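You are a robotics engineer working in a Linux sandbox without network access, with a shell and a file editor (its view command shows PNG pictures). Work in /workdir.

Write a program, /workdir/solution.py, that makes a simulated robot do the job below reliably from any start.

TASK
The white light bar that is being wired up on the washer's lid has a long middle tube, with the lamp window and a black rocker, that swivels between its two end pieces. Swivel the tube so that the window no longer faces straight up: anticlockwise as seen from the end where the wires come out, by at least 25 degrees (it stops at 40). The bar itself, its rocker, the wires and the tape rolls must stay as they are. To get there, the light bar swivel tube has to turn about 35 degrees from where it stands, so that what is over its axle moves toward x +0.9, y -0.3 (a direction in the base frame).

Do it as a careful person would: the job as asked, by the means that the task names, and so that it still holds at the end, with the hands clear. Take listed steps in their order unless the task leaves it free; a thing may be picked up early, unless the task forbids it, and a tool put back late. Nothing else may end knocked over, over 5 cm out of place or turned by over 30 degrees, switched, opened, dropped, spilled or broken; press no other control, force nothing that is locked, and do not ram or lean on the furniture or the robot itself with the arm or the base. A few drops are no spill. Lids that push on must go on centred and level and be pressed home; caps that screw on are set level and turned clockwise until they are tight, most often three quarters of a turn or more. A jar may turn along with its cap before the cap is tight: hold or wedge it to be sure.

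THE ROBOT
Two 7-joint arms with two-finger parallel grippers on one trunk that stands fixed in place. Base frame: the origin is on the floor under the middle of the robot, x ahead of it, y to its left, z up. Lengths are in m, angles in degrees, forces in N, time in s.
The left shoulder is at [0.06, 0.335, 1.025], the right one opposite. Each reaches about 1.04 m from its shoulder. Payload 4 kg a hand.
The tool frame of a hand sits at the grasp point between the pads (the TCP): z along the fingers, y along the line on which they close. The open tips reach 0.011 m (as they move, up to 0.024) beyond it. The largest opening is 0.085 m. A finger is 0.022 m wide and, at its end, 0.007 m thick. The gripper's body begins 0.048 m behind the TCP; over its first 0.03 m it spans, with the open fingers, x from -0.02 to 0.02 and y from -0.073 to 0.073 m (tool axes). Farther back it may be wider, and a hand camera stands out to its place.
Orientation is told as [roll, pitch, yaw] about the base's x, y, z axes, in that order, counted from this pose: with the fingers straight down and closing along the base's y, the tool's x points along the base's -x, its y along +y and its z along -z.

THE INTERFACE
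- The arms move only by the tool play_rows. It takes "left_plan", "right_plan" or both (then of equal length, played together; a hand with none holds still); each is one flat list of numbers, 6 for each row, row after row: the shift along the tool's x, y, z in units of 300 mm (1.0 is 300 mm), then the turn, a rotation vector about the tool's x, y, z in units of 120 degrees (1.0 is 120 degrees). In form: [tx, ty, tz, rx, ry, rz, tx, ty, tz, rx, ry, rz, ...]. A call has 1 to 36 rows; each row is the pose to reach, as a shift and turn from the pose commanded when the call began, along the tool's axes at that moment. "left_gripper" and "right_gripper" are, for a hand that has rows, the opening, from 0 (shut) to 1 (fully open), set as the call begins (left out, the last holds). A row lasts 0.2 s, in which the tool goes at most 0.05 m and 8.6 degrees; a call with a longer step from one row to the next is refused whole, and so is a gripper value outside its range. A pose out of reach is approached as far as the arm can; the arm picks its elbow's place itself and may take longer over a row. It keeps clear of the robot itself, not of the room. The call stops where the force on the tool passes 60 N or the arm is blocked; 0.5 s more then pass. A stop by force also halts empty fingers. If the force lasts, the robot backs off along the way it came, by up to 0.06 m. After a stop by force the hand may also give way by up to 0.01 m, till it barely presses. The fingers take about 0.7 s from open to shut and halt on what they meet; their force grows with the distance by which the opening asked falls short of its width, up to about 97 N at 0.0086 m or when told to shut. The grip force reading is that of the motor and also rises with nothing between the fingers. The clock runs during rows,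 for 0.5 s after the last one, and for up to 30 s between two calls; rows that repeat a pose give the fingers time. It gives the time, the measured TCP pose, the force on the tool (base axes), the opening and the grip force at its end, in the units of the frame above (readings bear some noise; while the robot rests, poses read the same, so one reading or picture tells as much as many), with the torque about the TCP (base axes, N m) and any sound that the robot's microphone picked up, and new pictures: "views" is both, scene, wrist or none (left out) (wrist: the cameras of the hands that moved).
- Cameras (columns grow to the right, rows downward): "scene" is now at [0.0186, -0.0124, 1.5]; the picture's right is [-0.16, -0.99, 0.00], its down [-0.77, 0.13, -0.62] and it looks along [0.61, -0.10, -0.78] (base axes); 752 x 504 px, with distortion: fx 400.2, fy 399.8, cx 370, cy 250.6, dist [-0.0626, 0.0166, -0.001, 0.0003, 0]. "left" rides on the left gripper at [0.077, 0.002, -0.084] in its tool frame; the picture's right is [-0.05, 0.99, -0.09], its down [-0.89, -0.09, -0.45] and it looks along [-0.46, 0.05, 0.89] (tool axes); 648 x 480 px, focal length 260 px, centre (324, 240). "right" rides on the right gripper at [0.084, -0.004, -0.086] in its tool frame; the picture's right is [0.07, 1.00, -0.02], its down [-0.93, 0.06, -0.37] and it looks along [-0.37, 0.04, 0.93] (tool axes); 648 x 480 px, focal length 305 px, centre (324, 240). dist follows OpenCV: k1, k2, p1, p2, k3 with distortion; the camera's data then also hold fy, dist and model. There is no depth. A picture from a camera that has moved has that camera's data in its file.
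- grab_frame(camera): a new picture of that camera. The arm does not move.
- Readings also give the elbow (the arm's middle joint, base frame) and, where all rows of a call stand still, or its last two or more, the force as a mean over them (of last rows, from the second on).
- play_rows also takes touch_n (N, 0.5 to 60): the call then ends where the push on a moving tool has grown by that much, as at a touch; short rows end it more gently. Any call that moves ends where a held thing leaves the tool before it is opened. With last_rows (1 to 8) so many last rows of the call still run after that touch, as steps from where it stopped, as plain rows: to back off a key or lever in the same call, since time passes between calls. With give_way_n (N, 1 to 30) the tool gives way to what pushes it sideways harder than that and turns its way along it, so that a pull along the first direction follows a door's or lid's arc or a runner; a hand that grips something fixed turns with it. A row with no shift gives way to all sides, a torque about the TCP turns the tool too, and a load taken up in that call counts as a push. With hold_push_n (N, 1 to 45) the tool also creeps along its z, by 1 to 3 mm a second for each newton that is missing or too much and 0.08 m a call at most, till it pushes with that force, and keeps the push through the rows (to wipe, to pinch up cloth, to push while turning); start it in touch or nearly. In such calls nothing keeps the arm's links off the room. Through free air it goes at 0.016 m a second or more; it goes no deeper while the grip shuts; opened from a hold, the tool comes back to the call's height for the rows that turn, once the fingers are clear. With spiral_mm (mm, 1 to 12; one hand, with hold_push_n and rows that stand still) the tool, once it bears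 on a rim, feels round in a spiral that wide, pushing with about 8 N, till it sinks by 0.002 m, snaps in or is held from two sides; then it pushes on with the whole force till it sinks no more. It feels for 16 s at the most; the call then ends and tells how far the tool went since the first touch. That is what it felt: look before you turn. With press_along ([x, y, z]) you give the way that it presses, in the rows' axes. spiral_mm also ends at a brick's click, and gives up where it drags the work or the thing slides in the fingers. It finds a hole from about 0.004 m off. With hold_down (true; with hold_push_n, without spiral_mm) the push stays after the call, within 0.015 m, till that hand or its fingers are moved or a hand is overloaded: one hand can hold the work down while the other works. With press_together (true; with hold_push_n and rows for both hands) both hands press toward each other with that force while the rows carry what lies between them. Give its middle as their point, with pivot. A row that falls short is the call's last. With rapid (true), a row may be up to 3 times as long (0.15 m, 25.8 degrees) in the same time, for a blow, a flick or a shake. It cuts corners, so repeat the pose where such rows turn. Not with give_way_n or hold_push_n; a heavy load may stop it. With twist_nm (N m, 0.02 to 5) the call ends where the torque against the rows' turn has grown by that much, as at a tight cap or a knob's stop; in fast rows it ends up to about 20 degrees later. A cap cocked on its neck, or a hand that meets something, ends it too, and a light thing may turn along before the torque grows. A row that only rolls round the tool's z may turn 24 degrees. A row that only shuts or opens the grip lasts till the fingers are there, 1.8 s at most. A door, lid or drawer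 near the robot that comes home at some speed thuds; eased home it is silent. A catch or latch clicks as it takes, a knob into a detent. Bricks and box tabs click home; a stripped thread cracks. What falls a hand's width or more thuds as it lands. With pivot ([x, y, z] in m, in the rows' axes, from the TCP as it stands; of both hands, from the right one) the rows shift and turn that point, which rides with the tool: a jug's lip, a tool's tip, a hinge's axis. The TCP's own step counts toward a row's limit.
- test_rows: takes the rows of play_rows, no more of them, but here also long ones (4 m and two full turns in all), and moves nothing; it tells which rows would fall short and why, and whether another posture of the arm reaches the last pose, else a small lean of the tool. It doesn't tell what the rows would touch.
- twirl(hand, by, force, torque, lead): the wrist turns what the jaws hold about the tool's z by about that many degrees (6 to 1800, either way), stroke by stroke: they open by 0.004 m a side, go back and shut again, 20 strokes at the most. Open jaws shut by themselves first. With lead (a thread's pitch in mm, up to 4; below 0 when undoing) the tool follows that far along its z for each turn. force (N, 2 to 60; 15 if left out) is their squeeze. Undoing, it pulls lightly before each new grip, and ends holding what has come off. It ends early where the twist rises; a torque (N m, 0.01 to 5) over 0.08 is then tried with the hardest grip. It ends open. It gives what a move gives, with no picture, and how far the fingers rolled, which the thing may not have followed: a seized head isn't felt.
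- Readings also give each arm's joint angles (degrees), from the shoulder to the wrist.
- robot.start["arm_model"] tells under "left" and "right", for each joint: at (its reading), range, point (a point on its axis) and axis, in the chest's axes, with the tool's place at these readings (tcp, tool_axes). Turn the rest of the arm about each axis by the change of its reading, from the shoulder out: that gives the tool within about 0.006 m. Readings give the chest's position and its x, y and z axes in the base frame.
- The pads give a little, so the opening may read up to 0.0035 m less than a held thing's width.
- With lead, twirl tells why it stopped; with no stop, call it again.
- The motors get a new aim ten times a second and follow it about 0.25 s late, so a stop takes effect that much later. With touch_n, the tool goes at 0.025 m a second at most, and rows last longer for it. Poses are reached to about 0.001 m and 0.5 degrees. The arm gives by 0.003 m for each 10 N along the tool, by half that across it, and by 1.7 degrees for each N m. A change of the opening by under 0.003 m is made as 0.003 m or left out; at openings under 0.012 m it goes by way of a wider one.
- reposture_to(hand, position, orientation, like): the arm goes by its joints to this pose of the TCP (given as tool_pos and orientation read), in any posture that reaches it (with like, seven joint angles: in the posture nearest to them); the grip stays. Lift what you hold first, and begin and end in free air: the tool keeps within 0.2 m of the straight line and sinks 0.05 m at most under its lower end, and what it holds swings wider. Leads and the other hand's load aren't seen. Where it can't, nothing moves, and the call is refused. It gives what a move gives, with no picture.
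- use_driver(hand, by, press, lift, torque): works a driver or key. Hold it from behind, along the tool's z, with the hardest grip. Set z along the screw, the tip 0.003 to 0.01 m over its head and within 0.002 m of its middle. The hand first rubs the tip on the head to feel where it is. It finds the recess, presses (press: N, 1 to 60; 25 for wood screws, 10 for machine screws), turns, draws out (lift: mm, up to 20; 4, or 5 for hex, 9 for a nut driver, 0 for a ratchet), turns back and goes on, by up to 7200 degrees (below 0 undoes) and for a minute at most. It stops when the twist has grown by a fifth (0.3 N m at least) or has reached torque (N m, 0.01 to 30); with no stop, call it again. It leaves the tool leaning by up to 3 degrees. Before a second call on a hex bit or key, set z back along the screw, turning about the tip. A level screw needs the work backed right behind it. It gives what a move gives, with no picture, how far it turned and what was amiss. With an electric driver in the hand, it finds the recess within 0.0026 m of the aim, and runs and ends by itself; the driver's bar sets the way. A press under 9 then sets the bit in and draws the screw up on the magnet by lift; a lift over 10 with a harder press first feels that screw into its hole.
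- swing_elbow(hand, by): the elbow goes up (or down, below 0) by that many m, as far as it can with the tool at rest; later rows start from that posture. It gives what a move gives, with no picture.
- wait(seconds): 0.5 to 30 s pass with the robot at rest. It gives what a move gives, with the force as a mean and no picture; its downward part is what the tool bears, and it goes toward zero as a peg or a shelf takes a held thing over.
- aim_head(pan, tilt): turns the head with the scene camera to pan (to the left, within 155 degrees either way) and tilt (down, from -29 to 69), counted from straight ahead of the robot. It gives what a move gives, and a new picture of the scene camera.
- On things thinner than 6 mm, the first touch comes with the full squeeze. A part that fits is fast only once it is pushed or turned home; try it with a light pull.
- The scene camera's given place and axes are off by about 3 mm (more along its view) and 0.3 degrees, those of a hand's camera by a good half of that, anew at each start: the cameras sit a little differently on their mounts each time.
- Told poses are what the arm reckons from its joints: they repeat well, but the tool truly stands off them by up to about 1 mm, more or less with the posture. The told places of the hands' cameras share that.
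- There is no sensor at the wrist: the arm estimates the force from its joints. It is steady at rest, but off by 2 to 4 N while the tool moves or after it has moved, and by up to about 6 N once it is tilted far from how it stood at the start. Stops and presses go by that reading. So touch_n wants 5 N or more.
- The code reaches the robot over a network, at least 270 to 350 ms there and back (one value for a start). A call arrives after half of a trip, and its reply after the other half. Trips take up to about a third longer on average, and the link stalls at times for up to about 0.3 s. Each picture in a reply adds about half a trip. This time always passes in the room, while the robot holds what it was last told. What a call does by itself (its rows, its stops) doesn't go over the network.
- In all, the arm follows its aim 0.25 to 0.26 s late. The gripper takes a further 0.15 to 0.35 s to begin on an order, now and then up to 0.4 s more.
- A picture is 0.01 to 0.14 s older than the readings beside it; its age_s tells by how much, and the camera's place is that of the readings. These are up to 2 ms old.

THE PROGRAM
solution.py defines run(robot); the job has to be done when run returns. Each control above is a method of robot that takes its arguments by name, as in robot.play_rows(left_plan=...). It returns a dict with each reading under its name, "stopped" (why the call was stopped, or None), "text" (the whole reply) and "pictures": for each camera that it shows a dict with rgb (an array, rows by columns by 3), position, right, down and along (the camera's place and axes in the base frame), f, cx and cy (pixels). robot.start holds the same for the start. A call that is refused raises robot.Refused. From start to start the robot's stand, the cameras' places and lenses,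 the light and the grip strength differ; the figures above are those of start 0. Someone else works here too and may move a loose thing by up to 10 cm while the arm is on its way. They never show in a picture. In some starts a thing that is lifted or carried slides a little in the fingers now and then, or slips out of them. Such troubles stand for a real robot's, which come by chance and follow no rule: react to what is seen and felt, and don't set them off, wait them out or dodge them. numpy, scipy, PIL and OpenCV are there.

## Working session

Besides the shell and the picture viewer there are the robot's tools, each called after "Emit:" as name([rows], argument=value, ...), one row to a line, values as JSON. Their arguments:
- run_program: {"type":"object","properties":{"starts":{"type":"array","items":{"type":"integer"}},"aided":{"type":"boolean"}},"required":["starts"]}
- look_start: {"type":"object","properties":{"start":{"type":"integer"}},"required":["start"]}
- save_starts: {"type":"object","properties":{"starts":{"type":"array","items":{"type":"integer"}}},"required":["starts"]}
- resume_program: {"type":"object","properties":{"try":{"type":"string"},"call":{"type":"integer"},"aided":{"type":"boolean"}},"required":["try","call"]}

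Start 0 reads:
time: 0.0
left_tool_pos: [0.4131, 0.2024, 1.1192]
left_orientation: [0.0, 0.0, 0.0]
left_contact_force: [0.0, 0.0, 0.0]
left_torque: [0.0, 0.0, 0.0]
left_width: 0.0853
left_finger_force: 0.1
left_joint angles: [-1.6, 9.9, -26.1, 83.3, 4.3, 87.8, 155.7]
left_elbow: [0.129, 0.3381, 1.4397]
right_tool_pos: [0.3662, -0.0852, 1.1677]
right_orientation: [0.0, 0.0, 0.0]
right_contact_force: [0.0, 0.0, 0.0]
right_torque: [0.0, 0.0, 0.0]
right_width: 0.0853
right_finger_force: 0.0
right_joint angles: [36.5, 11.0, -2.5, 71.8, 0.5, 97.2, 141.1]
right_elbow: [0.1281, -0.286, 1.4378]
chest position: [0.0001, 0.0001, 1.0247]
chest axes: [[1.0, -0.0001, 0.0], [0.0001, 1.0, 0.0], [0.0, 0.0, 1.0]]
head pan, tilt: [-9.4, 51.5]
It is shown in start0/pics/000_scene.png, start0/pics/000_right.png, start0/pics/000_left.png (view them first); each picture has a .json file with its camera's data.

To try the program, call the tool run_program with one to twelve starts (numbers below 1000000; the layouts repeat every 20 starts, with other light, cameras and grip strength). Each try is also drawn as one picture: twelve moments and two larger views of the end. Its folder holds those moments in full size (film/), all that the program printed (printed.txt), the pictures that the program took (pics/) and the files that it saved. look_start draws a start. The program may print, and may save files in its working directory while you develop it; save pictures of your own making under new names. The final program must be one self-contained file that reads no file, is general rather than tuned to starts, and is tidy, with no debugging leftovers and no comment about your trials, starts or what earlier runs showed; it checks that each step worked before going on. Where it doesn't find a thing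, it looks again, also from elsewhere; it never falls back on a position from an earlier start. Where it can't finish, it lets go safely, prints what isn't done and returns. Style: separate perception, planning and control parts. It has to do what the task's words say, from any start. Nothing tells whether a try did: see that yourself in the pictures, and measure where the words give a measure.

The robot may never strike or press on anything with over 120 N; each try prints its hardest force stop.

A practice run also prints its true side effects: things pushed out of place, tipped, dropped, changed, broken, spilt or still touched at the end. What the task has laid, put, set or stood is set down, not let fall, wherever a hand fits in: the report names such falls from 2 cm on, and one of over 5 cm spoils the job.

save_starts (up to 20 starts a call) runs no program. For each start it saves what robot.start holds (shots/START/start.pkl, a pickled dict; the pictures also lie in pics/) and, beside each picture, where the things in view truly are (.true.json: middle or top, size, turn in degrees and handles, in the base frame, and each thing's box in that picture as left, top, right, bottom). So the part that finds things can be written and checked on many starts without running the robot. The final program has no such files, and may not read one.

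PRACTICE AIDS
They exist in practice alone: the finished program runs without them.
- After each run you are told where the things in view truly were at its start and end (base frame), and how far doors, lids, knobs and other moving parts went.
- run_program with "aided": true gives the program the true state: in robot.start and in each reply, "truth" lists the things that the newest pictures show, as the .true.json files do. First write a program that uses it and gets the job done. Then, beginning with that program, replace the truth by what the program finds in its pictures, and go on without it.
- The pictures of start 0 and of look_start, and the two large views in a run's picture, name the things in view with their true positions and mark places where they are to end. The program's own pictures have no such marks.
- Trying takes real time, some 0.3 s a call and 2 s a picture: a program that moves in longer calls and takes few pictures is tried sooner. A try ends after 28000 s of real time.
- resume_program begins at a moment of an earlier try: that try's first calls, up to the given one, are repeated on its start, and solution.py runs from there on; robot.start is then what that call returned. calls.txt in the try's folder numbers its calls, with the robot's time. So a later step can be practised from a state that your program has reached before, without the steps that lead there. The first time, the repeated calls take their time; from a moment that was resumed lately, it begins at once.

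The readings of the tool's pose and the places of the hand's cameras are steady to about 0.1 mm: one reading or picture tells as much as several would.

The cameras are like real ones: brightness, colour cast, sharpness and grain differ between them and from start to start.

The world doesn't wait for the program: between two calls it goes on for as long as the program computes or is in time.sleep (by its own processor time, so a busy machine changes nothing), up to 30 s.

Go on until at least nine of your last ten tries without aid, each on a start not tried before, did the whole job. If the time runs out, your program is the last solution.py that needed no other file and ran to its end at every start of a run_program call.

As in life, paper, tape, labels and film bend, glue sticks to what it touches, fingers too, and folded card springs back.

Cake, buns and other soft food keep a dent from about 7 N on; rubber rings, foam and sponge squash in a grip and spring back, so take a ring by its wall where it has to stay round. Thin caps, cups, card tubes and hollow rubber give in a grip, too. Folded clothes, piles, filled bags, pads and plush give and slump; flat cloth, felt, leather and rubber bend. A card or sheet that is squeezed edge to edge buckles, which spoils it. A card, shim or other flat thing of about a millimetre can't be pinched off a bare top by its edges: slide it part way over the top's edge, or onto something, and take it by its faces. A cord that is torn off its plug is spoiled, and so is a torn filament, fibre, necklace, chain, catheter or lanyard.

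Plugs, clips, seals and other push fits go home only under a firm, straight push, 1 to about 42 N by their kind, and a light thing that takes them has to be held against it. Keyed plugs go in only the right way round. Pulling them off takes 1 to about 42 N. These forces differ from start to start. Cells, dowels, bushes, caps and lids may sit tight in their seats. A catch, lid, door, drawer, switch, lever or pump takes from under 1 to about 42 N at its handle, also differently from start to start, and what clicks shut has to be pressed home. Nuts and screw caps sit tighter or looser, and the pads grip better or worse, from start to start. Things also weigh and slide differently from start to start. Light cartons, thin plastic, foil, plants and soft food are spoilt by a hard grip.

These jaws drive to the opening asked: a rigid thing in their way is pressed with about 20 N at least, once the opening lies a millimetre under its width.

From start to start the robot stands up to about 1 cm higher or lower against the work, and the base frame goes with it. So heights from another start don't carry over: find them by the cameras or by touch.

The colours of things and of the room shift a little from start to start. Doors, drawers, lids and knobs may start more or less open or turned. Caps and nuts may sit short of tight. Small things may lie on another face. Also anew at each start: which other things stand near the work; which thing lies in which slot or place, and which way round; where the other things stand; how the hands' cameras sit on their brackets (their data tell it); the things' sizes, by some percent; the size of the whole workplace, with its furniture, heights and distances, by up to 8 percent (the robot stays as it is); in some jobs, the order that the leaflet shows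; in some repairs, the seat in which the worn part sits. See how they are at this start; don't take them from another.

View /workdir/start0/pics/000_scene.png

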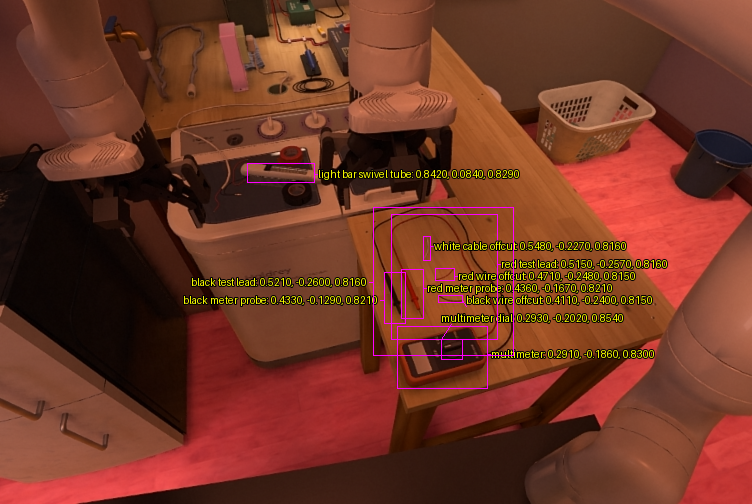

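View /workdir/start0/pics/000_right.png

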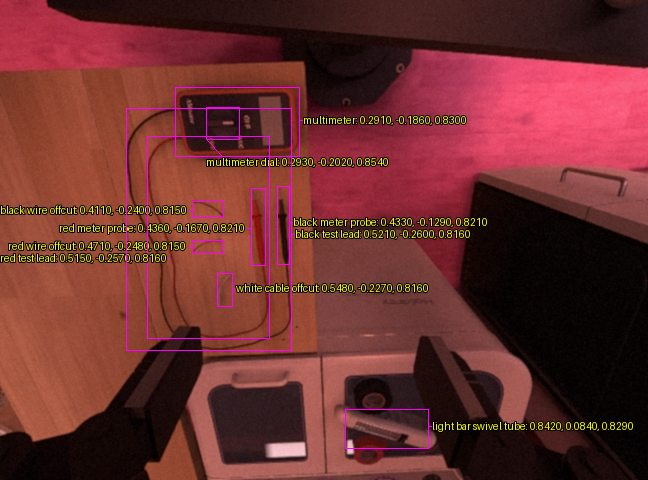

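View /workdir/start0/pics/000_left.png

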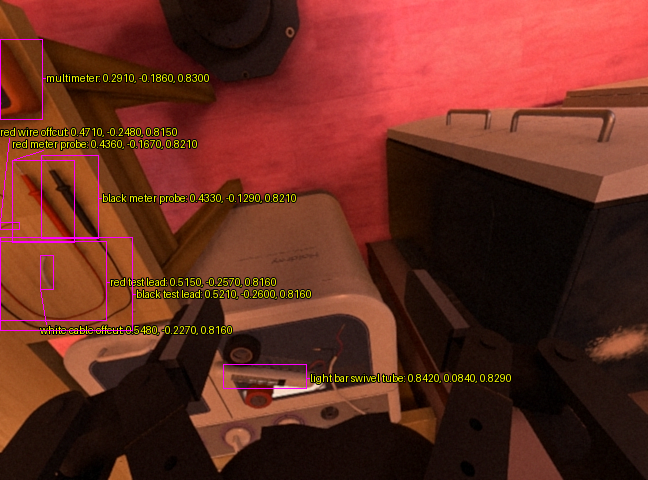

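```bash
cd /workdir; ls -laR . | head -50; for f in start0/pics/*.json; do echo $f; cat $f; echo; done; nproc; free -g; python3 -c "import cv2, scipy, numpy; print(cv2.__version__, scipy.__version__, numpy.__version__)"
```

```text
.:
total 16
drwxr-xr-x  4 agent agent 4096 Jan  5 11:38 .
drwxr-xr-x 22 root  root  4096 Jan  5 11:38 ..
drwxr-xr-x  2 agent agent 4096 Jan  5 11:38 pics
drwxr-xr-x  3 agent agent 4096 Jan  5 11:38 start0

./pics:
total 8
drwxr-xr-x 2 agent agent 4096 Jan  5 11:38 .
drwxr-xr-x 4 agent agent 4096 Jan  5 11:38 ..

./start0:
total 12
drwxr-xr-x 3 agent agent 4096 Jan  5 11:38 .
drwxr-xr-x 4 agent agent 4096 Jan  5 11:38 ..
drwxr-xr-x 2 agent agent 4096 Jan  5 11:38 pics

./start0/pics:
total 1336
drwxr-xr-x 2 agent agent   4096 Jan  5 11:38 .
drwxr-xr-x 3 agent agent   4096 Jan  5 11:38 ..
-rw-r--r-- 1 agent agent    197 Jan  1  1970 000_left.json
-rw-r--r-- 1 agent agent 440952 Jan  1  1970 000_left.png
-rw-r--r-- 1 agent agent    197 Jan  1  1970 000_right.json
-rw-r--r-- 1 agent agent 435246 Jan  1  1970 000_right.png
-rw-r--r-- 1 agent agent    273 Jan  1  1970 000_scene.json
-rw-r--r-- 1 agent agent 466202 Jan  1  1970 000_scene.png
start0/pics/000_left.json
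{"position": [0.3339, 0.2035, 1.2036], "right": [0.0513, 0.9948, 0.0873], "down": [0.8882, -0.0855, 0.4515], "along": [0.4565, 0.0544, -0.888], "f": 259.5, "cx": 324.0, "cy": 240.0, "age_s": 0.054}
start0/pics/000_right.json
{"position": [0.2837, -0.0891, 1.254], "right": [-0.0687, 0.9974, 0.022], "down": [0.9271, 0.0557, 0.3707], "along": [0.3685, 0.0459, -0.9285], "f": 304.9, "cx": 324.0, "cy": 240.0, "age_s": 0.027}
start0/pics/000_scene.json
{"position": [0.0186, -0.0124, 1.5], "right": [-0.1636, -0.9865, 0.0], "down": [-0.772, 0.128, -0.6226], "along": [0.6142, -0.1018, -0.7825], "f": 400.2, "cx": 370.0, "cy": 250.6, "fy": 399.8, "dist": [-0.0626, 0.0166, -0.001, 0.0003, 0], "model": "radial", "age_s": 0.044}
2
               total        used        free      shared  buff/cache   available
Mem:               3           0           3           0           0           3
Swap:              0           0           0
4.12.0 1.16.1 2.3.5
```

Emit:
save_starts(starts=[0,1,2,3,4,5,6,7,8,9,10,11,12,13,14,15,16,17,18,19])

```text
shots/0: start.pkl, pics/000_scene.true.json, pics/000_right.true.json, pics/000_left.true.json
shots/1: start.pkl, pics/000_scene.true.json, pics/000_right.true.json, pics/000_left.true.json
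shots/2: start.pkl, pics/000_scene.true.json, pics/000_right.true.json, pics/000_left.true.json
shots/3: start.pkl, pics/000_scene.true.json, pics/000_right.true.json, pics/000_left.true.json
shots/4: start.pkl, pics/000_scene.true.json, pics/000_right.true.json, pics/000_left.true.json
shots/5: start.pkl, pics/000_scene.true.json, pics/000_right.true.json, pics/000_left.true.json
shots/6: start.pkl, pics/000_scene.true.json, pics/000_right.true.json, pics/000_left.true.json
shots/7: start.pkl, pics/000_scene.true.json, pics/000_right.true.json, pics/000_left.true.json
shots/8: start.pkl, pics/000_scene.true.json, pics/000_right.true.json, pics/000_left.true.json
shots/9: start.pkl, pics/000_scene.true.json, pics/000_right.true.json, pics/000_left.true.json
shots/10: start.pkl, pics/000_scene.true.json, pics/000_right.true.json, pics/000_left.true.json
shots/11: start.pkl, pics/000_scene.true.json, pics/000_right.true.json, pics/000_left.true.json
shots/12: start.pkl, pics/000_scene.true.json, pics/000_right.true.json, pics/000_left.true.json
shots/13: start.pkl, pics/000_scene.true.json, pics/000_right.true.json, pics/000_left.true.json
shots/14: start.pkl, pics/000_scene.true.json, pics/000_right.true.json, pics/000_left.true.json
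shots/15: start.pkl, pics/000_scene.true.json, pics/000_right.true.json, pics/000_left.true.json
shots/16: start.pkl, pics/000_scene.true.json, pics/000_right.true.json, pics/000_left.true.json
shots/17: start.pkl, pics/000_scene.true.json, pics/000_right.true.json, pics/000_left.true.json
shots/18: start.pkl, pics/000_scene.true.json, pics/000_right.true.json, pics/000_left.true.json
shots/19: start.pkl, pics/000_scene.true.json, pics/000_right.true.json, pics/000_left.true.json
```

```bash
cd /workdir; ls -R shots | head -40; ls pics | head; cat shots/0/*.true.json shots/0/pics/*.true.json 2>/dev/null | head -100
```

```text
shots:
0
1
10
11
12
13
14
15
16
17
18
19
2
3
4
5
6
7
8
9

shots/0:
pics
start.pkl

shots/0/pics:
000_left.json
000_left.png
000_left.true.json
000_right.json
000_right.png
000_right.true.json
000_scene.json
000_scene.png
000_scene.true.json

shots/1:
pics
start.pkl
{"time_s": 0.0, "things": [{"name": "light bar swivel tube", "centre": [0.842, 0.084, 0.829], "handles": [[0.835, 0.064, 0.828]], "moves": "turns", "axis": [-0.33, -0.94, 0.0], "pivot": [0.842, 0.084, 0.828], "now": -0.0, "shut_open": [-40.0, 40.0], "box": [223, 364, 306, 388]}, {"name": "multimeter dial", "centre": [0.293, -0.202, 0.854], "handles": [[0.293, -0.202, 0.859]], "moves": "turns", "axis": [0.0, 0.0, -1.0], "pivot": [0.293, -0.202, 0.846], "now": 0.0, "shut_open": [0.0, 120.0]}, {"name": "black meter probe", "centre": [0.433, -0.129, 0.821], "size": [0.015, 0.015, 0.123], "yaw": -84.0, "tilt": 88, "foot_top_z": [0.811, 0.831], "box": [41, 155, 98, 238]}, {"name": "multimeter", "centre": [0.291, -0.186, 0.83], "size": [0.147, 0.077, 0.032], "yaw": -84.0, "tilt": 0, "foot_top_z": [0.814, 0.846], "box": [0, 39, 42, 119]}, {"name": "red meter probe", "centre": [0.436, -0.167, 0.821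], "size": [0.015, 0.015, 0.123], "yaw": -84.0, "tilt": 88, "foot_top_z": [0.811, 0.831], "box": [12, 160, 74, 242]}, {"name": "black wire offcut", "centre": [0.411, -0.24, 0.815], "corners": [[0.424, -0.219, 0.815], [0.424, -0.219, 0.815], [0.404, -0.263, 0.815], [0.404, -0.263, 0.815]], "top_z": 0.815}, {"name": "red wire offcut", "centre": [0.471, -0.248, 0.815], "corners": [[0.486, -0.27, 0.815], [0.463, -0.222, 0.815], [0.463, -0.222, 0.815], [0.486, -0.27, 0.815]], "top_z": 0.815, "box": [0, 222, 19, 229]}, {"name": "red test lead", "centre": [0.515, -0.257, 0.816], "corners": [[0.634, -0.282, 0.816], [0.615, -0.164, 0.816], [0.315, -0.258, 0.827], [0.338, -0.309, 0.816]], "top_z": 0.827, "box": [0, 241, 106, 320]}, {"name": "white cable offcut", "centre": [0.548, -0.227, 0.816], "corners": [[0.58, -0.234, 0.816], [0.52, -0.212, 0.816], [0.52, -0.212, 0.816], [0.58, -0.234, 0.816]], "top_z": 0.816, "box": [40, 255, 53, 289]}, {"name": "black test lead", "centre": [0.521, -0.26, 0.816], "corners": [[0.658, -0.303, 0.816], [0.628, -0.127, 0.816], [0.281, -0.261, 0.826], [0.318, -0.334, 0.816]], "top_z": 0.826, "box": [0, 237, 132, 330]}]}{"time_s": 0.0, "things": [{"name": "light bar swivel tube", "centre": [0.842, 0.084, 0.829], "handles": [[0.835, 0.064, 0.828]], "moves": "turns", "axis": [-0.33, -0.94, 0.0], "pivot": [0.842, 0.084, 0.828], "now": -0.0, "shut_open": [-40.0, 40.0], "box": [345, 409, 428, 448]}, {"name": "multimeter dial", "centre": [0.293, -0.202, 0.854], "handles": [[0.293, -0.202, 0.859]], "moves": "turns", "axis": [0.0, 0.0, -1.0], "pivot": [0.293, -0.202, 0.846], "now": 0.0, "shut_open": [0.0, 120.0], "box": [206, 107, 239, 139]}, {"name": "black meter probe", "centre": [0.433, -0.129, 0.821], "size": [0.015, 0.015, 0.123], "yaw": -84.0, "tilt":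 88, "foot_top_z": [0.811, 0.831], "box": [277, 186, 289, 264]}, {"name": "multimeter", "centre": [0.291, -0.186, 0.83], "size": [0.147, 0.077, 0.032], "yaw": -84.0, "tilt": 0, "foot_top_z": [0.814, 0.846], "box": [175, 87, 299, 156]}, {"name": "red meter probe", "centre": [0.436, -0.167, 0.821], "size": [0.015, 0.015, 0.123], "yaw": -84.0, "tilt": 88, "foot_top_z": [0.811, 0.831], "box": [251, 188, 265, 265]}, {"name": "black wire offcut", "centre": [0.411, -0.24, 0.815], "corners": [[0.424, -0.219, 0.815], [0.424, -0.219, 0.815], [0.404, -0.263, 0.815], [0.404, -0.263, 0.815]], "top_z": 0.815, "box": [192, 201, 223, 217]}, {"name": "red wire offcut", "centre": [0.471, -0.248, 0.815], "corners": [[0.486, -0.27, 0.815], [0.463, -0.222, 0.815], [0.463, -0.222, 0.815], [0.486, -0.27, 0.815]], "top_z": 0.815, "box": [192, 240, 223, 253]}, {"name": "red test lead", "centre": [0.515, -0.257, 0.816], "corners": [[0.634, -0.282, 0.816], [0.615, -0.164, 0.816], [0.315, -0.258, 0.827], [0.338, -0.309, 0.816]], "top_z": 0.827, "box": [147, 136, 269, 338]}, {"name": "white cable offcut", "centre": [0.548, -0.227, 0.816], "corners": [[0.58, -0.234, 0.816], [0.52, -0.212, 0.816], [0.52, -0.212, 0.816], [0.58, -0.234, 0.816]], "top_z": 0.816, "box": [217, 273, 232, 306]}, {"name": "black test lead", "centre": [0.521, -0.26, 0.816], "corners": [[0.658, -0.303, 0.816], [0.628, -0.127, 0.816], [0.281, -0.261, 0.826], [0.318, -0.334, 0.816]], "top_z": 0.826, "box": [126, 108, 291, 350]}]}{"time_s": 0.0, "things": [{"name": "light bar swivel tube", "centre": [0.842, 0.084, 0.829], "handles": [[0.835, 0.064, 0.828]], "moves": "turns", "axis": [-0.33, -0.94, 0.0], "pivot": [0.842, 0.084, 0.828], "now": -0.0, "shut_open": [-40.0, 40.0], "box": [247, 163, 314, 182]}, {"name": "multimeter dial",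 "centre": [0.293, -0.202, 0.854], "handles": [[0.293, -0.202, 0.859]], "moves": "turns", "axis": [0.0, 0.0, -1.0], "pivot": [0.293, -0.202, 0.846], "now": 0.0, "shut_open": [0.0, 120.0], "box": [441, 339, 462, 359]}, {"name": "black meter probe", "centre": [0.433, -0.129, 0.821], "size": [0.015, 0.015, 0.123], "yaw": -84.0, "tilt": 88, "foot_top_z": [0.811, 0.831], "box": [384, 272, 405, 323]}, {"name": "multimeter", "centre": [0.291, -0.186, 0.83], "size": [0.147, 0.077, 0.032], "yaw": -84.0, "tilt": 0, "foot_top_z": [0.814, 0.846], "box": [397, 326, 487, 388]}, {"name": "red meter probe", "centre": [0.436, -0.167, 0.821], "size": [0.015, 0.015, 0.123], "yaw": -84.0, "tilt": 88, "foot_top_z": [0.811, 0.831], "box": [401, 269, 423, 318]}, {"name": "black wire offcut", "centre": [0.411, -0.24, 0.815], "corners": [[0.424, -0.219, 0.815], [0.424, -0.219, 0.815], [0.404, -0.263, 0.815], [0.404, -0.263, 0.815]], "top_z": 0.815, "box": [438, 295, 462, 302]}, {"name": "red wire offcut", "centre": [0.471, -0.248, 0.815], "corners": [[0.486, -0.27, 0.815], [0.463, -0.222, 0.815], [0.463, -0.222, 0.815], [0.486, -0.27, 0.815]], "top_z": 0.815, "box": [435, 268, 454, 280]}, {"name": "red test lead", "centre": [0.515, -0.257, 0.816], "corners": [[0.634, -0.282, 0.816], [0.615, -0.164, 0.816], [0.315, -0.258, 0.827], [0.338, -0.309, 0.816]], "top_z": 0.827, "box": [391, 214, 497, 339]}, {"name": "white cable offcut", "centre": [0.548, -0.227, 0.816], "corners": [[0.58, -0.234, 0.816], [0.52, -0.212, 0.816], [0.52, -0.212, 0.816], [0.58, -0.234, 0.816]], "top_z": 0.816, "box": [423, 236, 430, 260]}, {"name": "black test lead", "centre": [0.521, -0.26, 0.816], "corners": [[0.658, -0.303, 0.816], [0.628, -0.127, 0.816], [0.281, -0.261, 0.826], [0.318, -0.334, 0.816]], "top_z": 0.826, "box":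 [373, 207, 513, 355]}]}
```

```bash
cd /workdir; cat > t1.py <<'E'
import json,pickle,numpy as np
from PIL import Image
for s in range(20):
    st=pickle.load(open(f'shots/{s}/start.pkl','rb'))
    T=None;seen=[]
    for c in ['scene','left','right']:
        for t in json.load(open(f'shots/{s}/pics/000_{c}.true.json'))['things']:
            if 'light bar' in t['name']:
                T=t; seen.append((c,t.get('box')))
    print(s,T and {k:T[k] for k in T if k not in('name','box','moves')},seen)
    print('   ',st['left_tool_pos'],st['right_tool_pos'],st['left_orientation'],[ (k,st[k]) for k in st if 'head' in k])
print(st.keys()); print(st['text']); print(st['arm_model']); print({k:{a:b for a,b in v.items() if a!='rgb'} for k,v in st['pictures'].items()})
for k in range(0,20,4):
    M=Image.new('RGB',(752*2,504*2))
    for i in range(4):
        st=pickle.load(open(f'shots/{k+i}/start.pkl','rb'))
        M.paste(Image.fromarray(st['pictures']['scene']['rgb']),(752*(i%2),504*(i//2)))
    M.save(f'/tmp/m{k}.png')
E
python3 t1.py
```

```text
0 {'centre': [0.842, 0.084, 0.829], 'handles': [[0.835, 0.064, 0.828]], 'axis': [-0.33, -0.94, 0.0], 'pivot': [0.842, 0.084, 0.828], 'now': -0.0, 'shut_open': [-40.0, 40.0]} [('scene', [247, 163, 314, 182]), ('left', [223, 364, 306, 388]), ('right', [345, 409, 428, 448])]
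    [0.4131, 0.2024, 1.1192] [0.3662, -0.0852, 1.1677] [0.0, 0.0, 0.0] [('head pan, tilt', [-9.4, 51.5])]
1 {'centre': [0.868, -0.053, 0.828], 'handles': [[0.858, -0.071, 0.828]], 'axis': [-0.5, -0.87, 0.0], 'pivot': [0.868, -0.053, 0.828], 'now': -0.0, 'shut_open': [-40.0, 40.0]} [('scene', [300, 314, 368, 342]), ('left', [158, 370, 254, 422]), ('right', [352, 376, 426, 417])]
    [0.4491, 0.1, 1.0577] [0.4177, -0.1922, 1.1219] [0.0, 0.0, 0.0] [('head pan, tilt', [-9.1, 29.9])]
2 {'centre': [0.823, -0.042, 0.814], 'handles': [[0.815, -0.061, 0.814]], 'axis': [-0.38, -0.92, 0.0], 'pivot': [0.823, -0.042, 0.814], 'now': -0.0, 'shut_open': [-40.0, 40.0]} [('scene', [409, 291, 464, 321]), ('left', [220, 350, 294, 375]), ('right', [334, 354, 402, 390])]
    [0.3648, 0.0898, 1.1403] [0.4152, -0.1975, 1.1458] [0.0, 0.2, 0.1] [('head pan, tilt', [8.1, 34.7])]
3 {'centre': [0.859, 0.045, 0.722], 'handles': [[0.853, 0.028, 0.722]], 'axis': [-0.35, -0.94, 0.0], 'pivot': [0.859, 0.045, 0.722], 'now': -0.0, 'shut_open': [-40.0, 40.0]} [('scene', [421, 330, 473, 363]), ('left', [205, 346, 247, 368]), ('right', [446, 392, 465, 415])]
    [0.4829, 0.249, 1.0306] [0.5049, -0.2016, 1.0035] [0.0, 0.0, -0.1] [('head pan, tilt', [19.3, 31.9])]
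4 {'centre': [0.842, -0.115, 0.732], 'handles': [[0.832, -0.132, 0.731]], 'axis': [-0.5, -0.87, 0.0], 'pivot': [0.842, -0.115, 0.731], 'now': -0.0, 'shut_open': [-40.0, 40.0]} [('scene', [422, 234, 478, 264]), ('left', [208, 366, 235, 388]), ('right', [379, 325, 456, 363])]
    [0.4348, 0.149, 1.0732] [0.4768, -0.2611, 1.0148] [0.0, 0.1, 0.1] [('head pan, tilt', [2.3, 44.9])]
5 {'centre': [0.875, -0.087, 0.723], 'handles': [[0.866, -0.103, 0.722]], 'axis': [-0.52, -0.86, 0.0], 'pivot': [0.875, -0.087, 0.722], 'now': -0.0, 'shut_open': [-40.0, 40.0]} [('scene', [335, 340, 384, 361]), ('left', [188, 341, 222, 365]), ('right', None)]
    [0.5204, 0.1564, 1.0142] [0.5492, -0.3528, 1.017] [0.0, 0.0, 0.0] [('head pan, tilt', [-10.8, 30.2])]
6 {'centre': [0.816, 0.067, 0.817], 'handles': [[0.809, 0.047, 0.817]], 'axis': [-0.29, -0.96, 0.0], 'pivot': [0.816, 0.067, 0.817], 'now': 0.0, 'shut_open': [-40.0, 40.0]} [('scene', [451, 274, 514, 311]), ('left', [212, 377, 300, 410]), ('right', [373, 369, 408, 394])]
    [0.4106, 0.2059, 1.1154] [0.4324, -0.1562, 1.0919] [0.0, 0.0, -0.1] [('head pan, tilt', [24.8, 35.6])]
7 {'centre': [0.879, 0.034, 0.729], 'handles': [[0.872, 0.017, 0.728]], 'axis': [-0.4, -0.92, 0.0], 'pivot': [0.879, 0.034, 0.728], 'now': -0.0, 'shut_open': [-40.0, 40.0]} [('scene', [272, 304, 328, 322]), ('left', [194, 349, 270, 386]), ('right', [385, 350, 404, 370])]
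    [0.5145, 0.1768, 1.0052] [0.5049, -0.2015, 1.042] [0.0, -0.1, 0.1] [('head pan, tilt', [-9.6, 34.9])]
8 {'centre': [0.888, -0.008, 0.735], 'handles': [[0.879, -0.025, 0.735]], 'axis': [-0.44, -0.9, 0.0], 'pivot': [0.888, -0.008, 0.735], 'now': -0.0, 'shut_open': [-40.0, 40.0]} [('scene', [388, 324, 427, 345]), ('left', [199, 341, 268, 377]), ('right', [395, 368, 422, 392])]
    [0.4323, 0.1554, 1.0623] [0.4865, -0.2429, 1.0256] [-0.1, 0.0, 0.0] [('head pan, tilt', [2.6, 26.7])]
9 {'centre': [0.835, -0.048, 0.737], 'handles': [[0.825, -0.065, 0.736]], 'axis': [-0.48, -0.88, 0.0], 'pivot': [0.835, -0.048, 0.736], 'now': -0.0, 'shut_open': [-40.0, 40.0]} [('scene', [348, 215, 402, 244]), ('left', [155, 324, 239, 367]), ('right', [389, 317, 459, 353])]
    [0.4986, 0.2169, 1.0559] [0.5044, -0.2027, 1.0483] [0.0, -0.1, 0.1] [('head pan, tilt', [0.8, 46.0])]
10 {'centre': [0.849, -0.079, 0.823], 'handles': [[0.839, -0.098, 0.822]], 'axis': [-0.48, -0.88, 0.0], 'pivot': [0.849, -0.079, 0.822], 'now': -0.0, 'shut_open': [-40.0, 40.0]} [('scene', [386, 288, 444, 319]), ('left', [189, 359, 234, 389]), ('right', [361, 353, 440, 396])]
    [0.4306, 0.1613, 1.1248] [0.4105, -0.2085, 1.1648] [0.0, 0.1, 0.1] [('head pan, tilt', [3.7, 32.5])]
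11 {'centre': [0.872, -0.077, 0.803], 'handles': [[0.862, -0.095, 0.803]], 'axis': [-0.48, -0.88, 0.0], 'pivot': [0.872, -0.077, 0.803], 'now': -0.0, 'shut_open': [-40.0, 40.0]} [('scene', [236, 351, 288, 361]), ('left', [180, 377, 261, 421]), ('right', [377, 395, 457, 441])]
    [0.4445, 0.1186, 1.0734] [0.3975, -0.2315, 1.1073] [0.0, 0.0, 0.1] [('head pan, tilt', [-26.7, 26.2])]
12 {'centre': [0.8, -0.113, 0.813], 'handles': [[0.791, -0.131, 0.813]], 'axis': [-0.47, -0.88, 0.0], 'pivot': [0.8, -0.113, 0.813], 'now': -0.0, 'shut_open': [-40.0, 40.0]} [('scene', [275, 325, 326, 335]), ('left', [216, 339, 260, 370]), ('right', [420, 327, 448, 355])]
    [0.3587, 0.1128, 1.1657] [0.4807, -0.3522, 1.1097] [0.0, 0.0, 0.0] [('head pan, tilt', [-26.8, 31.8])]
13 {'centre': [0.862, 0.035, 0.822], 'handles': [[0.854, 0.015, 0.822]], 'axis': [-0.37, -0.93, 0.0], 'pivot': [0.862, 0.035, 0.822], 'now': -0.0, 'shut_open': [-40.0, 40.0]} [('scene', [324, 280, 380, 302]), ('left', [227, 391, 319, 422]), ('right', [396, 367, 443, 396])]
    [0.4348, 0.15, 1.1158] [0.4229, -0.1806, 1.094] [0.0, 0.0, 0.0] [('head pan, tilt', [-1.9, 33.7])]
14 {'centre': [0.895, -0.048, 0.835], 'handles': [[0.884, -0.066, 0.835]], 'axis': [-0.49, -0.87, 0.0], 'pivot': [0.895, -0.048, 0.835], 'now': -0.0, 'shut_open': [-40.0, 40.0]} [('scene', [265, 228, 326, 248]), ('left', [231, 361, 300, 395]), ('right', [356, 395, 429, 430])]
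    [0.3562, 0.1213, 1.1535] [0.4122, -0.2036, 1.1249] [0.0, 0.0, 0.0] [('head pan, tilt', [-16.5, 41.4])]
15 {'centre': [0.816, 0.001, 0.715], 'handles': [[0.81, -0.016, 0.715]], 'axis': [-0.36, -0.93, 0.0], 'pivot': [0.816, 0.001, 0.715], 'now': -0.0, 'shut_open': [-40.0, 40.0]} [('scene', [229, 185, 284, 197]), ('left', [203, 358, 235, 381]), ('right', [391, 325, 438, 350])]
    [0.4957, 0.2233, 1.0481] [0.5078, -0.1931, 0.9928] [0.0, -0.1, 0.0] [('head pan, tilt', [-19.7, 54.0])]
16 {'centre': [0.814, 0.007, 0.727], 'handles': [[0.806, -0.01, 0.726]], 'axis': [-0.4, -0.91, 0.0], 'pivot': [0.814, 0.007, 0.726], 'now': -0.0, 'shut_open': [-40.0, 40.0]} [('scene', [304, 325, 361, 347]), ('left', [152, 300, 233, 334]), ('right', [382, 305, 445, 331])]
    [0.4898, 0.2358, 1.0277] [0.4365, -0.1451, 1.0643] [0.0, 0.0, 0.0] [('head pan, tilt', [-8.3, 33.1])]
17 {'centre': [0.813, 0.003, 0.833], 'handles': [[0.806, -0.017, 0.832]], 'axis': [-0.36, -0.93, 0.0], 'pivot': [0.813, 0.003, 0.832], 'now': -0.0, 'shut_open': [-40.0, 40.0]} [('scene', [446, 318, 516, 361]), ('left', [219, 338, 307, 379]), ('right', [360, 377, 437, 415])]
    [0.4364, 0.1439, 1.1081] [0.4284, -0.1647, 1.1265] [0.1, 0.2, 0.1] [('head pan, tilt', [17.3, 32.6])]
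18 {'centre': [0.824, -0.019, 0.832], 'handles': [[0.815, -0.038, 0.831]], 'axis': [-0.42, -0.91, 0.0], 'pivot': [0.824, -0.019, 0.831], 'now': -0.0, 'shut_open': [-40.0, 40.0]} [('scene', [242, 216, 311, 233]), ('left', [201, 422, 259, 453]), ('right', [366, 361, 443, 403])]
    [0.4171, 0.1937, 1.0983] [0.4164, -0.1951, 1.1538] [0.0, 0.0, 0.0] [('head pan, tilt', [-17.7, 46.9])]
19 {'centre': [0.819, -0.017, 0.748], 'handles': [[0.811, -0.035, 0.748]], 'axis': [-0.42, -0.91, 0.0], 'pivot': [0.819, -0.017, 0.748], 'now': -0.0, 'shut_open': [-40.0, 40.0]} [('scene', [458, 249, 512, 285]), ('left', [223, 327, 295, 354]), ('right', [357, 370, 432, 412])]
    [0.4423, 0.1254, 1.0864] [0.426, -0.1735, 1.0908] [0.0, 0.0, -0.1] [('head pan, tilt', [20.1, 42.8])]
dict_keys(['stopped', 'text', 'time', 'left_tool_pos', 'left_orientation', 'left_contact_force', 'left_torque', 'left_width', 'left_finger_force', 'left_joint angles', 'left_elbow', 'right_tool_pos', 'right_orientation', 'right_contact_force', 'right_torque', 'right_width', 'right_finger_force', 'right_joint angles', 'right_elbow', 'chest position', 'chest axes', 'head pan, tilt', 'pictures', 'arm_model'])
time: 0.0
left_tool_pos: [0.4423, 0.1254, 1.0864]
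left_orientation: [0.0, 0.0, -0.1]
left_contact_force: [0.0, 0.0, 0.0]
left_torque: [0.0, 0.0, 0.0]
left_width: 0.0853
left_finger_force: 0.0
left_joint angles: [6.2, 19.6, -31.9, 78.3, 10.2, 84.9, 142.6]
left_elbow: [0.1979, 0.3209, 1.4221]
right_tool_pos: [0.426, -0.1735, 1.0908]
right_orientation: [0.1, -0.1, -0.1]
right_contact_force: [0.0, 0.0, 0.0]
right_torque: [0.0, 0.0, 0.0]
right_width: 0.0853
right_finger_force: 0.1
right_joint angles: [-15.6, 18.8, -54.2, 83.6, 15.2, 85.2, 141.6]
right_elbow: [0.1841, -0.373, 1.425]
chest position: [-0.0, -0.0, 1.0248]
chest axes: [[1.0, -0.0005, 0.0], [0.0005, 1.0, 0.0], [0.0, 0.0, 1.0]]
head pan, tilt: [20.1, 42.8]
{'left': {'at': [6.19, 19.58, -31.86, 78.31, 10.22, 84.95, 142.58], 'range': [[-175.0, 175.0], [-126.0, 126.0], [-175.0, 175.0], [2.0, 145.0], [-175.0, 175.0], [-117.0, 117.0], [-175.0, 175.0]], 'point': [[0.06, 0.33, -0.1284], [0.0606, 0.3353, 0.0], [0.1314, 0.3341, 0.1982], [0.1977, 0.3214, 0.3976], [0.3588, 0.1901, 0.3804], [0.4424, 0.1258, 0.3711], [0.4424, 0.1256, 0.2036]], 'axis': [[0.0, 0.0, -1.0], [0.1079, 0.9942, 0.0], [0.3331, -0.0362, 0.9422], [0.5861, 0.7907, -0.1769], [0.7908, -0.6058, -0.0879], [0.6081, 0.7939, -0.0001], [0.0001, -0.0002, -1.0]], 'slides': [False, False, False, False, False, False, False], 'tcp': [0.4424, 0.1256, 0.0616], 'tool_axes': [[-1.0, 0.0005, -0.0001], [0.0005, 1.0, -0.0002], [0.0001, -0.0002, -1.0]]}, 'right': {'at': [-15.64, 18.83, -54.19, 83.6, 15.2, 85.19, 141.63], 'range': [[-175.0, 175.0], [-126.0, 126.0], [-175.0, 175.0], [2.0, 145.0], [-175.0, 175.0], [-117.0, 117.0], [-175.0, 175.0]], 'point': [[0.06, -0.33, -0.1284], [0.0586, -0.3352, 0.0], [0.1222, -0.3596, 0.1991], [0.1839, -0.373, 0.3999], [0.3432, -0.2393, 0.3844], [0.4259, -0.1737, 0.3757], [0.4259, -0.1733, 0.2083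]], 'axis': [[0.0, 0.0, 1.0], [0.2696, 0.963, 0.0], [-0.3108, 0.087, -0.9465], [-0.5814, 0.7704, 0.2617], [-0.7819, -0.618, 0.0822], [-0.6201, 0.7845, 0.0004], [-0.001, -0.0013, 1.0]], 'slides': [False, False, False, False, False, False, False], 'tcp': [0.4261, -0.1732, 0.0662], 'tool_axes': [[-1.0, 0.0008, -0.001], [0.0008, 1.0, 0.0013], [0.001, 0.0013, -1.0]]}}
{'scene': {'position': array([0.022 , 0.0286, 1.512 ]), 'right': array([ 0.3436, -0.9391,  0.    ]), 'down': array([-0.6381, -0.2334, -0.7337]), 'along': array([ 0.6891,  0.2521, -0.6794]), 'f': 386.4, 'cx': 372.4, 'cy': 242.7, 'fy': 386.6, 'dist': array([-0.0595,  0.0384,  0.0004,  0.0006,  0.    ]), 'model': 'radial', 'age_s': 0.021}, 'right': {'position': array([ 0.3485, -0.1739,  1.1767]), 'right': array([-0.0473,  0.9989, -0.0026]), 'down': array([0.9337, 0.0451, 0.3552]), 'along': array([ 0.3549,  0.0143, -0.9348]), 'f': 291.1, 'cx': 324.0, 'cy': 240.0, 'age_s': 0.041}, 'left': {'position': array([0.3676, 0.1208, 1.1675]), 'right': array([0.0683, 0.9944, 0.0806]), 'down': array([ 0.8647, -0.0994,  0.4923]), 'along': array([ 0.4976,  0.0361, -0.8667]), 'f': 293.0, 'cx': 324.0, 'cy': 240.0, 'age_s': 0.028}}
```

View /tmp/m0.png

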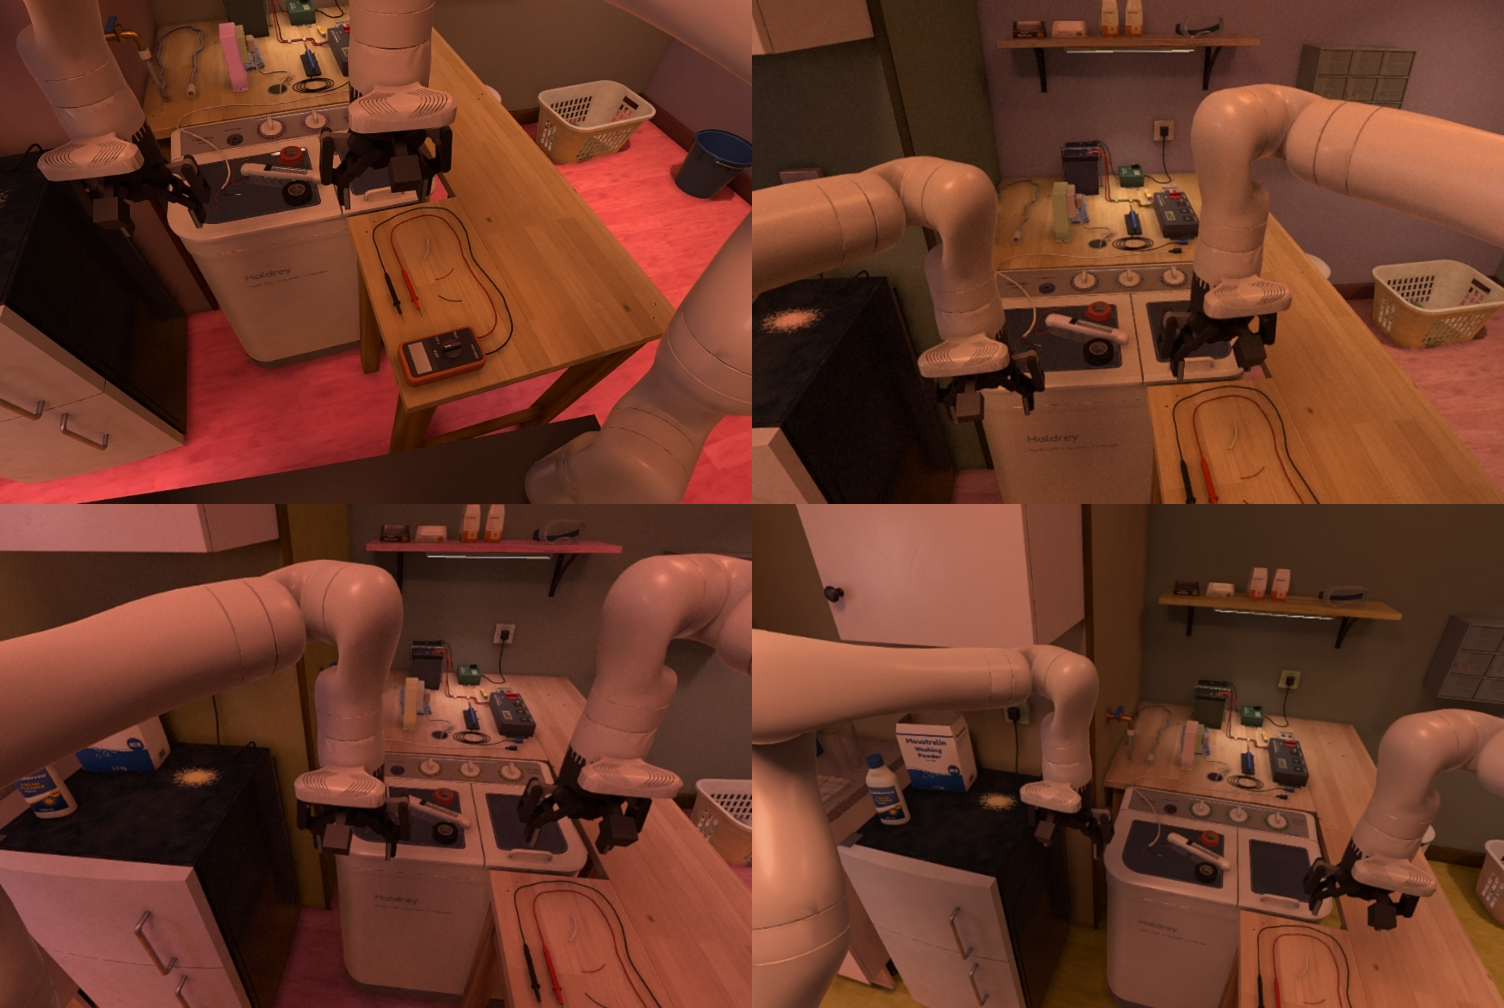

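```bash
cd /workdir; cat > t2.py <<'E'
import json,pickle,numpy as np
from PIL import Image
M=Image.new('RGB',(400*4,280*5))
for s in range(20):
    st=pickle.load(open(f'shots/{s}/start.pkl','rb'))
    T=[t for t in json.load(open(f'shots/{s}/pics/000_scene.true.json'))['things'] if 'light bar' in t['name']][0]
    b=T['box'];cx=(b[0]+b[2])//2;cy=(b[1]+b[3])//2
    im=Image.fromarray(st['pictures']['scene']['rgb']).crop((cx-80,cy-56,cx+80,cy+56)).resize((400,280),Image.LANCZOS)
    M.paste(im,(400*(s%4),280*(s//4)))
M.save('/tmp/z.png')
E
python3 t2.py
```

```text
(no output)
```

View /tmp/z.png

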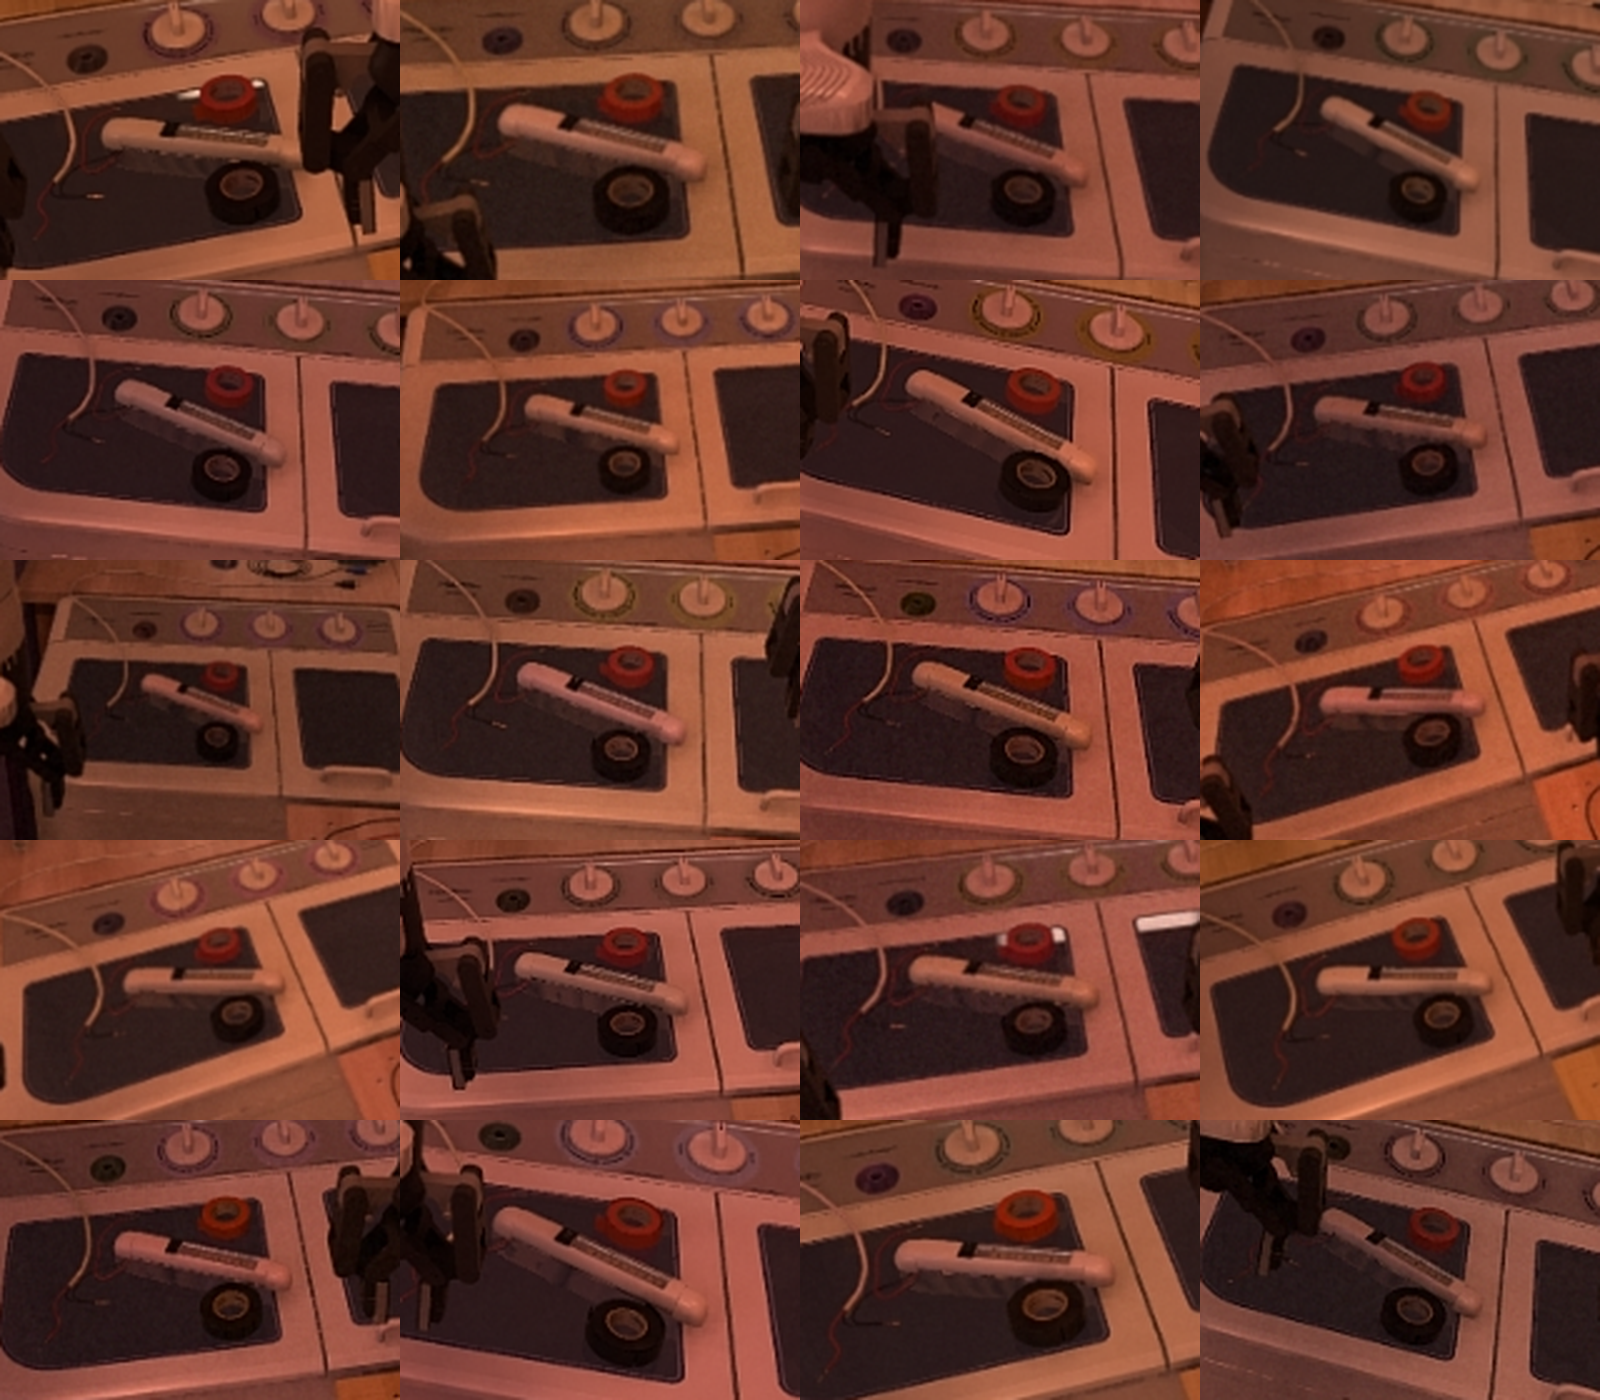

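```bash
cd /workdir; cat > common.py <<'E'
import numpy as np, pickle
from scipy.spatial.transform import Rotation as Rot
R0=np.diag([-1.,1.,-1.]); UP=np.array([0,0,1.])
def unit(v): v=np.asarray(v,float); return v/np.linalg.norm(v)
def ori2R(o): return Rot.from_euler('xyz',o,degrees=True).as_matrix()@R0
def R2ori(R): return Rot.from_matrix(R@R0.T).as_euler('xyz',degrees=True)
def pose(r,h): return np.array(r[h+'_tool_pos'],float), ori2R(r[h+'_orientation'])
def rows_for(p0,Ra,poses):
    out=[]
    for p,R in poses:
        out+=list(Ra.T@(p-p0)/0.3)+list(np.degrees(Rot.from_matrix(Ra.T@R).as_rotvec())/120)
    return [float(v) for v in out]
def line(p0,Ra,p1,Rb,step=0.03,turn=6):
    rv=Rot.from_matrix(Ra.T@Rb).as_rotvec()
    n=int(max(1,np.ceil(np.linalg.norm(p1-p0)/step),np.ceil(np.degrees(np.linalg.norm(rv))/turn)))
    return [(p0+(p1-p0)*k/n, Ra@Rot.from_rotvec(rv*k/n).as_matrix()) for k in range(1,n+1)]
def aimR(heading,tilt):
    h=np.array([np.cos(np.radians(heading)),np.sin(np.radians(heading)),0]); t=np.radians(tilt)
    z=h*np.sin(t)-UP*np.cos(t); x=h*np.cos(t)+UP*np.sin(t)
    return np.column_stack([x,np.cross(z,x),z])
class Arm:
    def __init__(s,robot,h):
        s.robot=robot; s.h=h; s.r=robot.start; s.p,s.R=pose(s.r,h)
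    def play(s,poses,grip=None,**kw):
        for i in range(0,len(poses),36):
            ch=poses[i:i+36]
            a={s.h+'_plan':rows_for(s.p,s.R,ch)}
            if grip is not None: a[s.h+'_gripper']=float(grip)
            s.r=s.robot.play_rows(**a,**kw)
            if s.r['stopped']:
                print('STOP',s.r['stopped']); s.p,s.R=pose(s.r,s.h); break
            s.p,s.R=ch[-1]
        return s.r
    def move(s,p,R,step=0.03,turn=6,**kw):
        return s.play(line(s.p,s.R,np.array(p,float),R,step,turn),**kw)
    def repost(s,p,R,**kw):
        s.r=s.robot.reposture_to(hand=s.h,position=[float(v) for v in p],orientation=[float(v) for v in R2ori(R)],**kw)
        s.p,s.R=np.array(p,float),R
        return s.r
    def show(s,tag):
        r=s.r;h=s.h;p,R=pose(r,h)
        print(tag,'t',r['time'],'p',p,'err',np.round(p-s.p,4),np.round(np.degrees(Rot.from_matrix(R@s.R.T).as_rotvec()),1),'F',r[h+'_contact_force'],'T',r[h+'_torque'],'w',r[h+'_width'],r[h+'_finger_force'],'q',r[h+'_joint angles'])
E
cat common.py > solution.py; cat >> solution.py <<'E'
def run(robot):
    T=[t for t in robot.start['truth'] if 'light bar' in t['name']][0] if isinstance(robot.start['truth'],list) else [t for t in robot.start['truth']['things'] if 'light bar' in t['name']][0]
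    print(T)
    c=np.array(T['pivot']); a=-unit(T['axis']); p=np.cross(a,UP)
    arm=Arm(robot,'right')
    shots=[]
    r=robot.aim_head(pan=float(np.degrees(np.arctan2(c[1],c[0]))),tilt=40.); shots.append(r)
    d=c-np.array([0.06,-0.335,0]); hd=np.degrees(np.arctan2(d[1],d[0])); h=unit([d[0],d[1],0])
    arm.repost(c-0.25*h+0.25*UP,aimR(hd,40)); arm.show('rep'); print(arm.r['text'])
    shots.append(robot.grab_frame(camera='right'))
    ha=np.degrees(np.arctan2(a[1],a[0]))
    for P,R in [(c-0.12*h+0.12*UP,aimR(hd,45)),(c-0.07*p+0.06*UP,aimR(ha-90,50)),(c-0.06*a+0.06*UP,aimR(ha,50)),(c-0.1*a+0.06*UP+0.04*p,aimR(ha,60))]:
        shots.append(arm.move(P,R,views='both')); arm.show('m')
    print(arm.r['text'])
    shots.append(arm.play([(arm.p,arm.R)]*4,grip=0.5,views='both'))
    shots.append(arm.play([(arm.p,arm.R)]*4,grip=0.3,views='both'))
    shots.append(arm.play([(arm.p,arm.R)]*4,grip=0.0,views='both'))
    pickle.dump(shots,open('shots.pkl','wb'))
E
```

```text
(no output)
```

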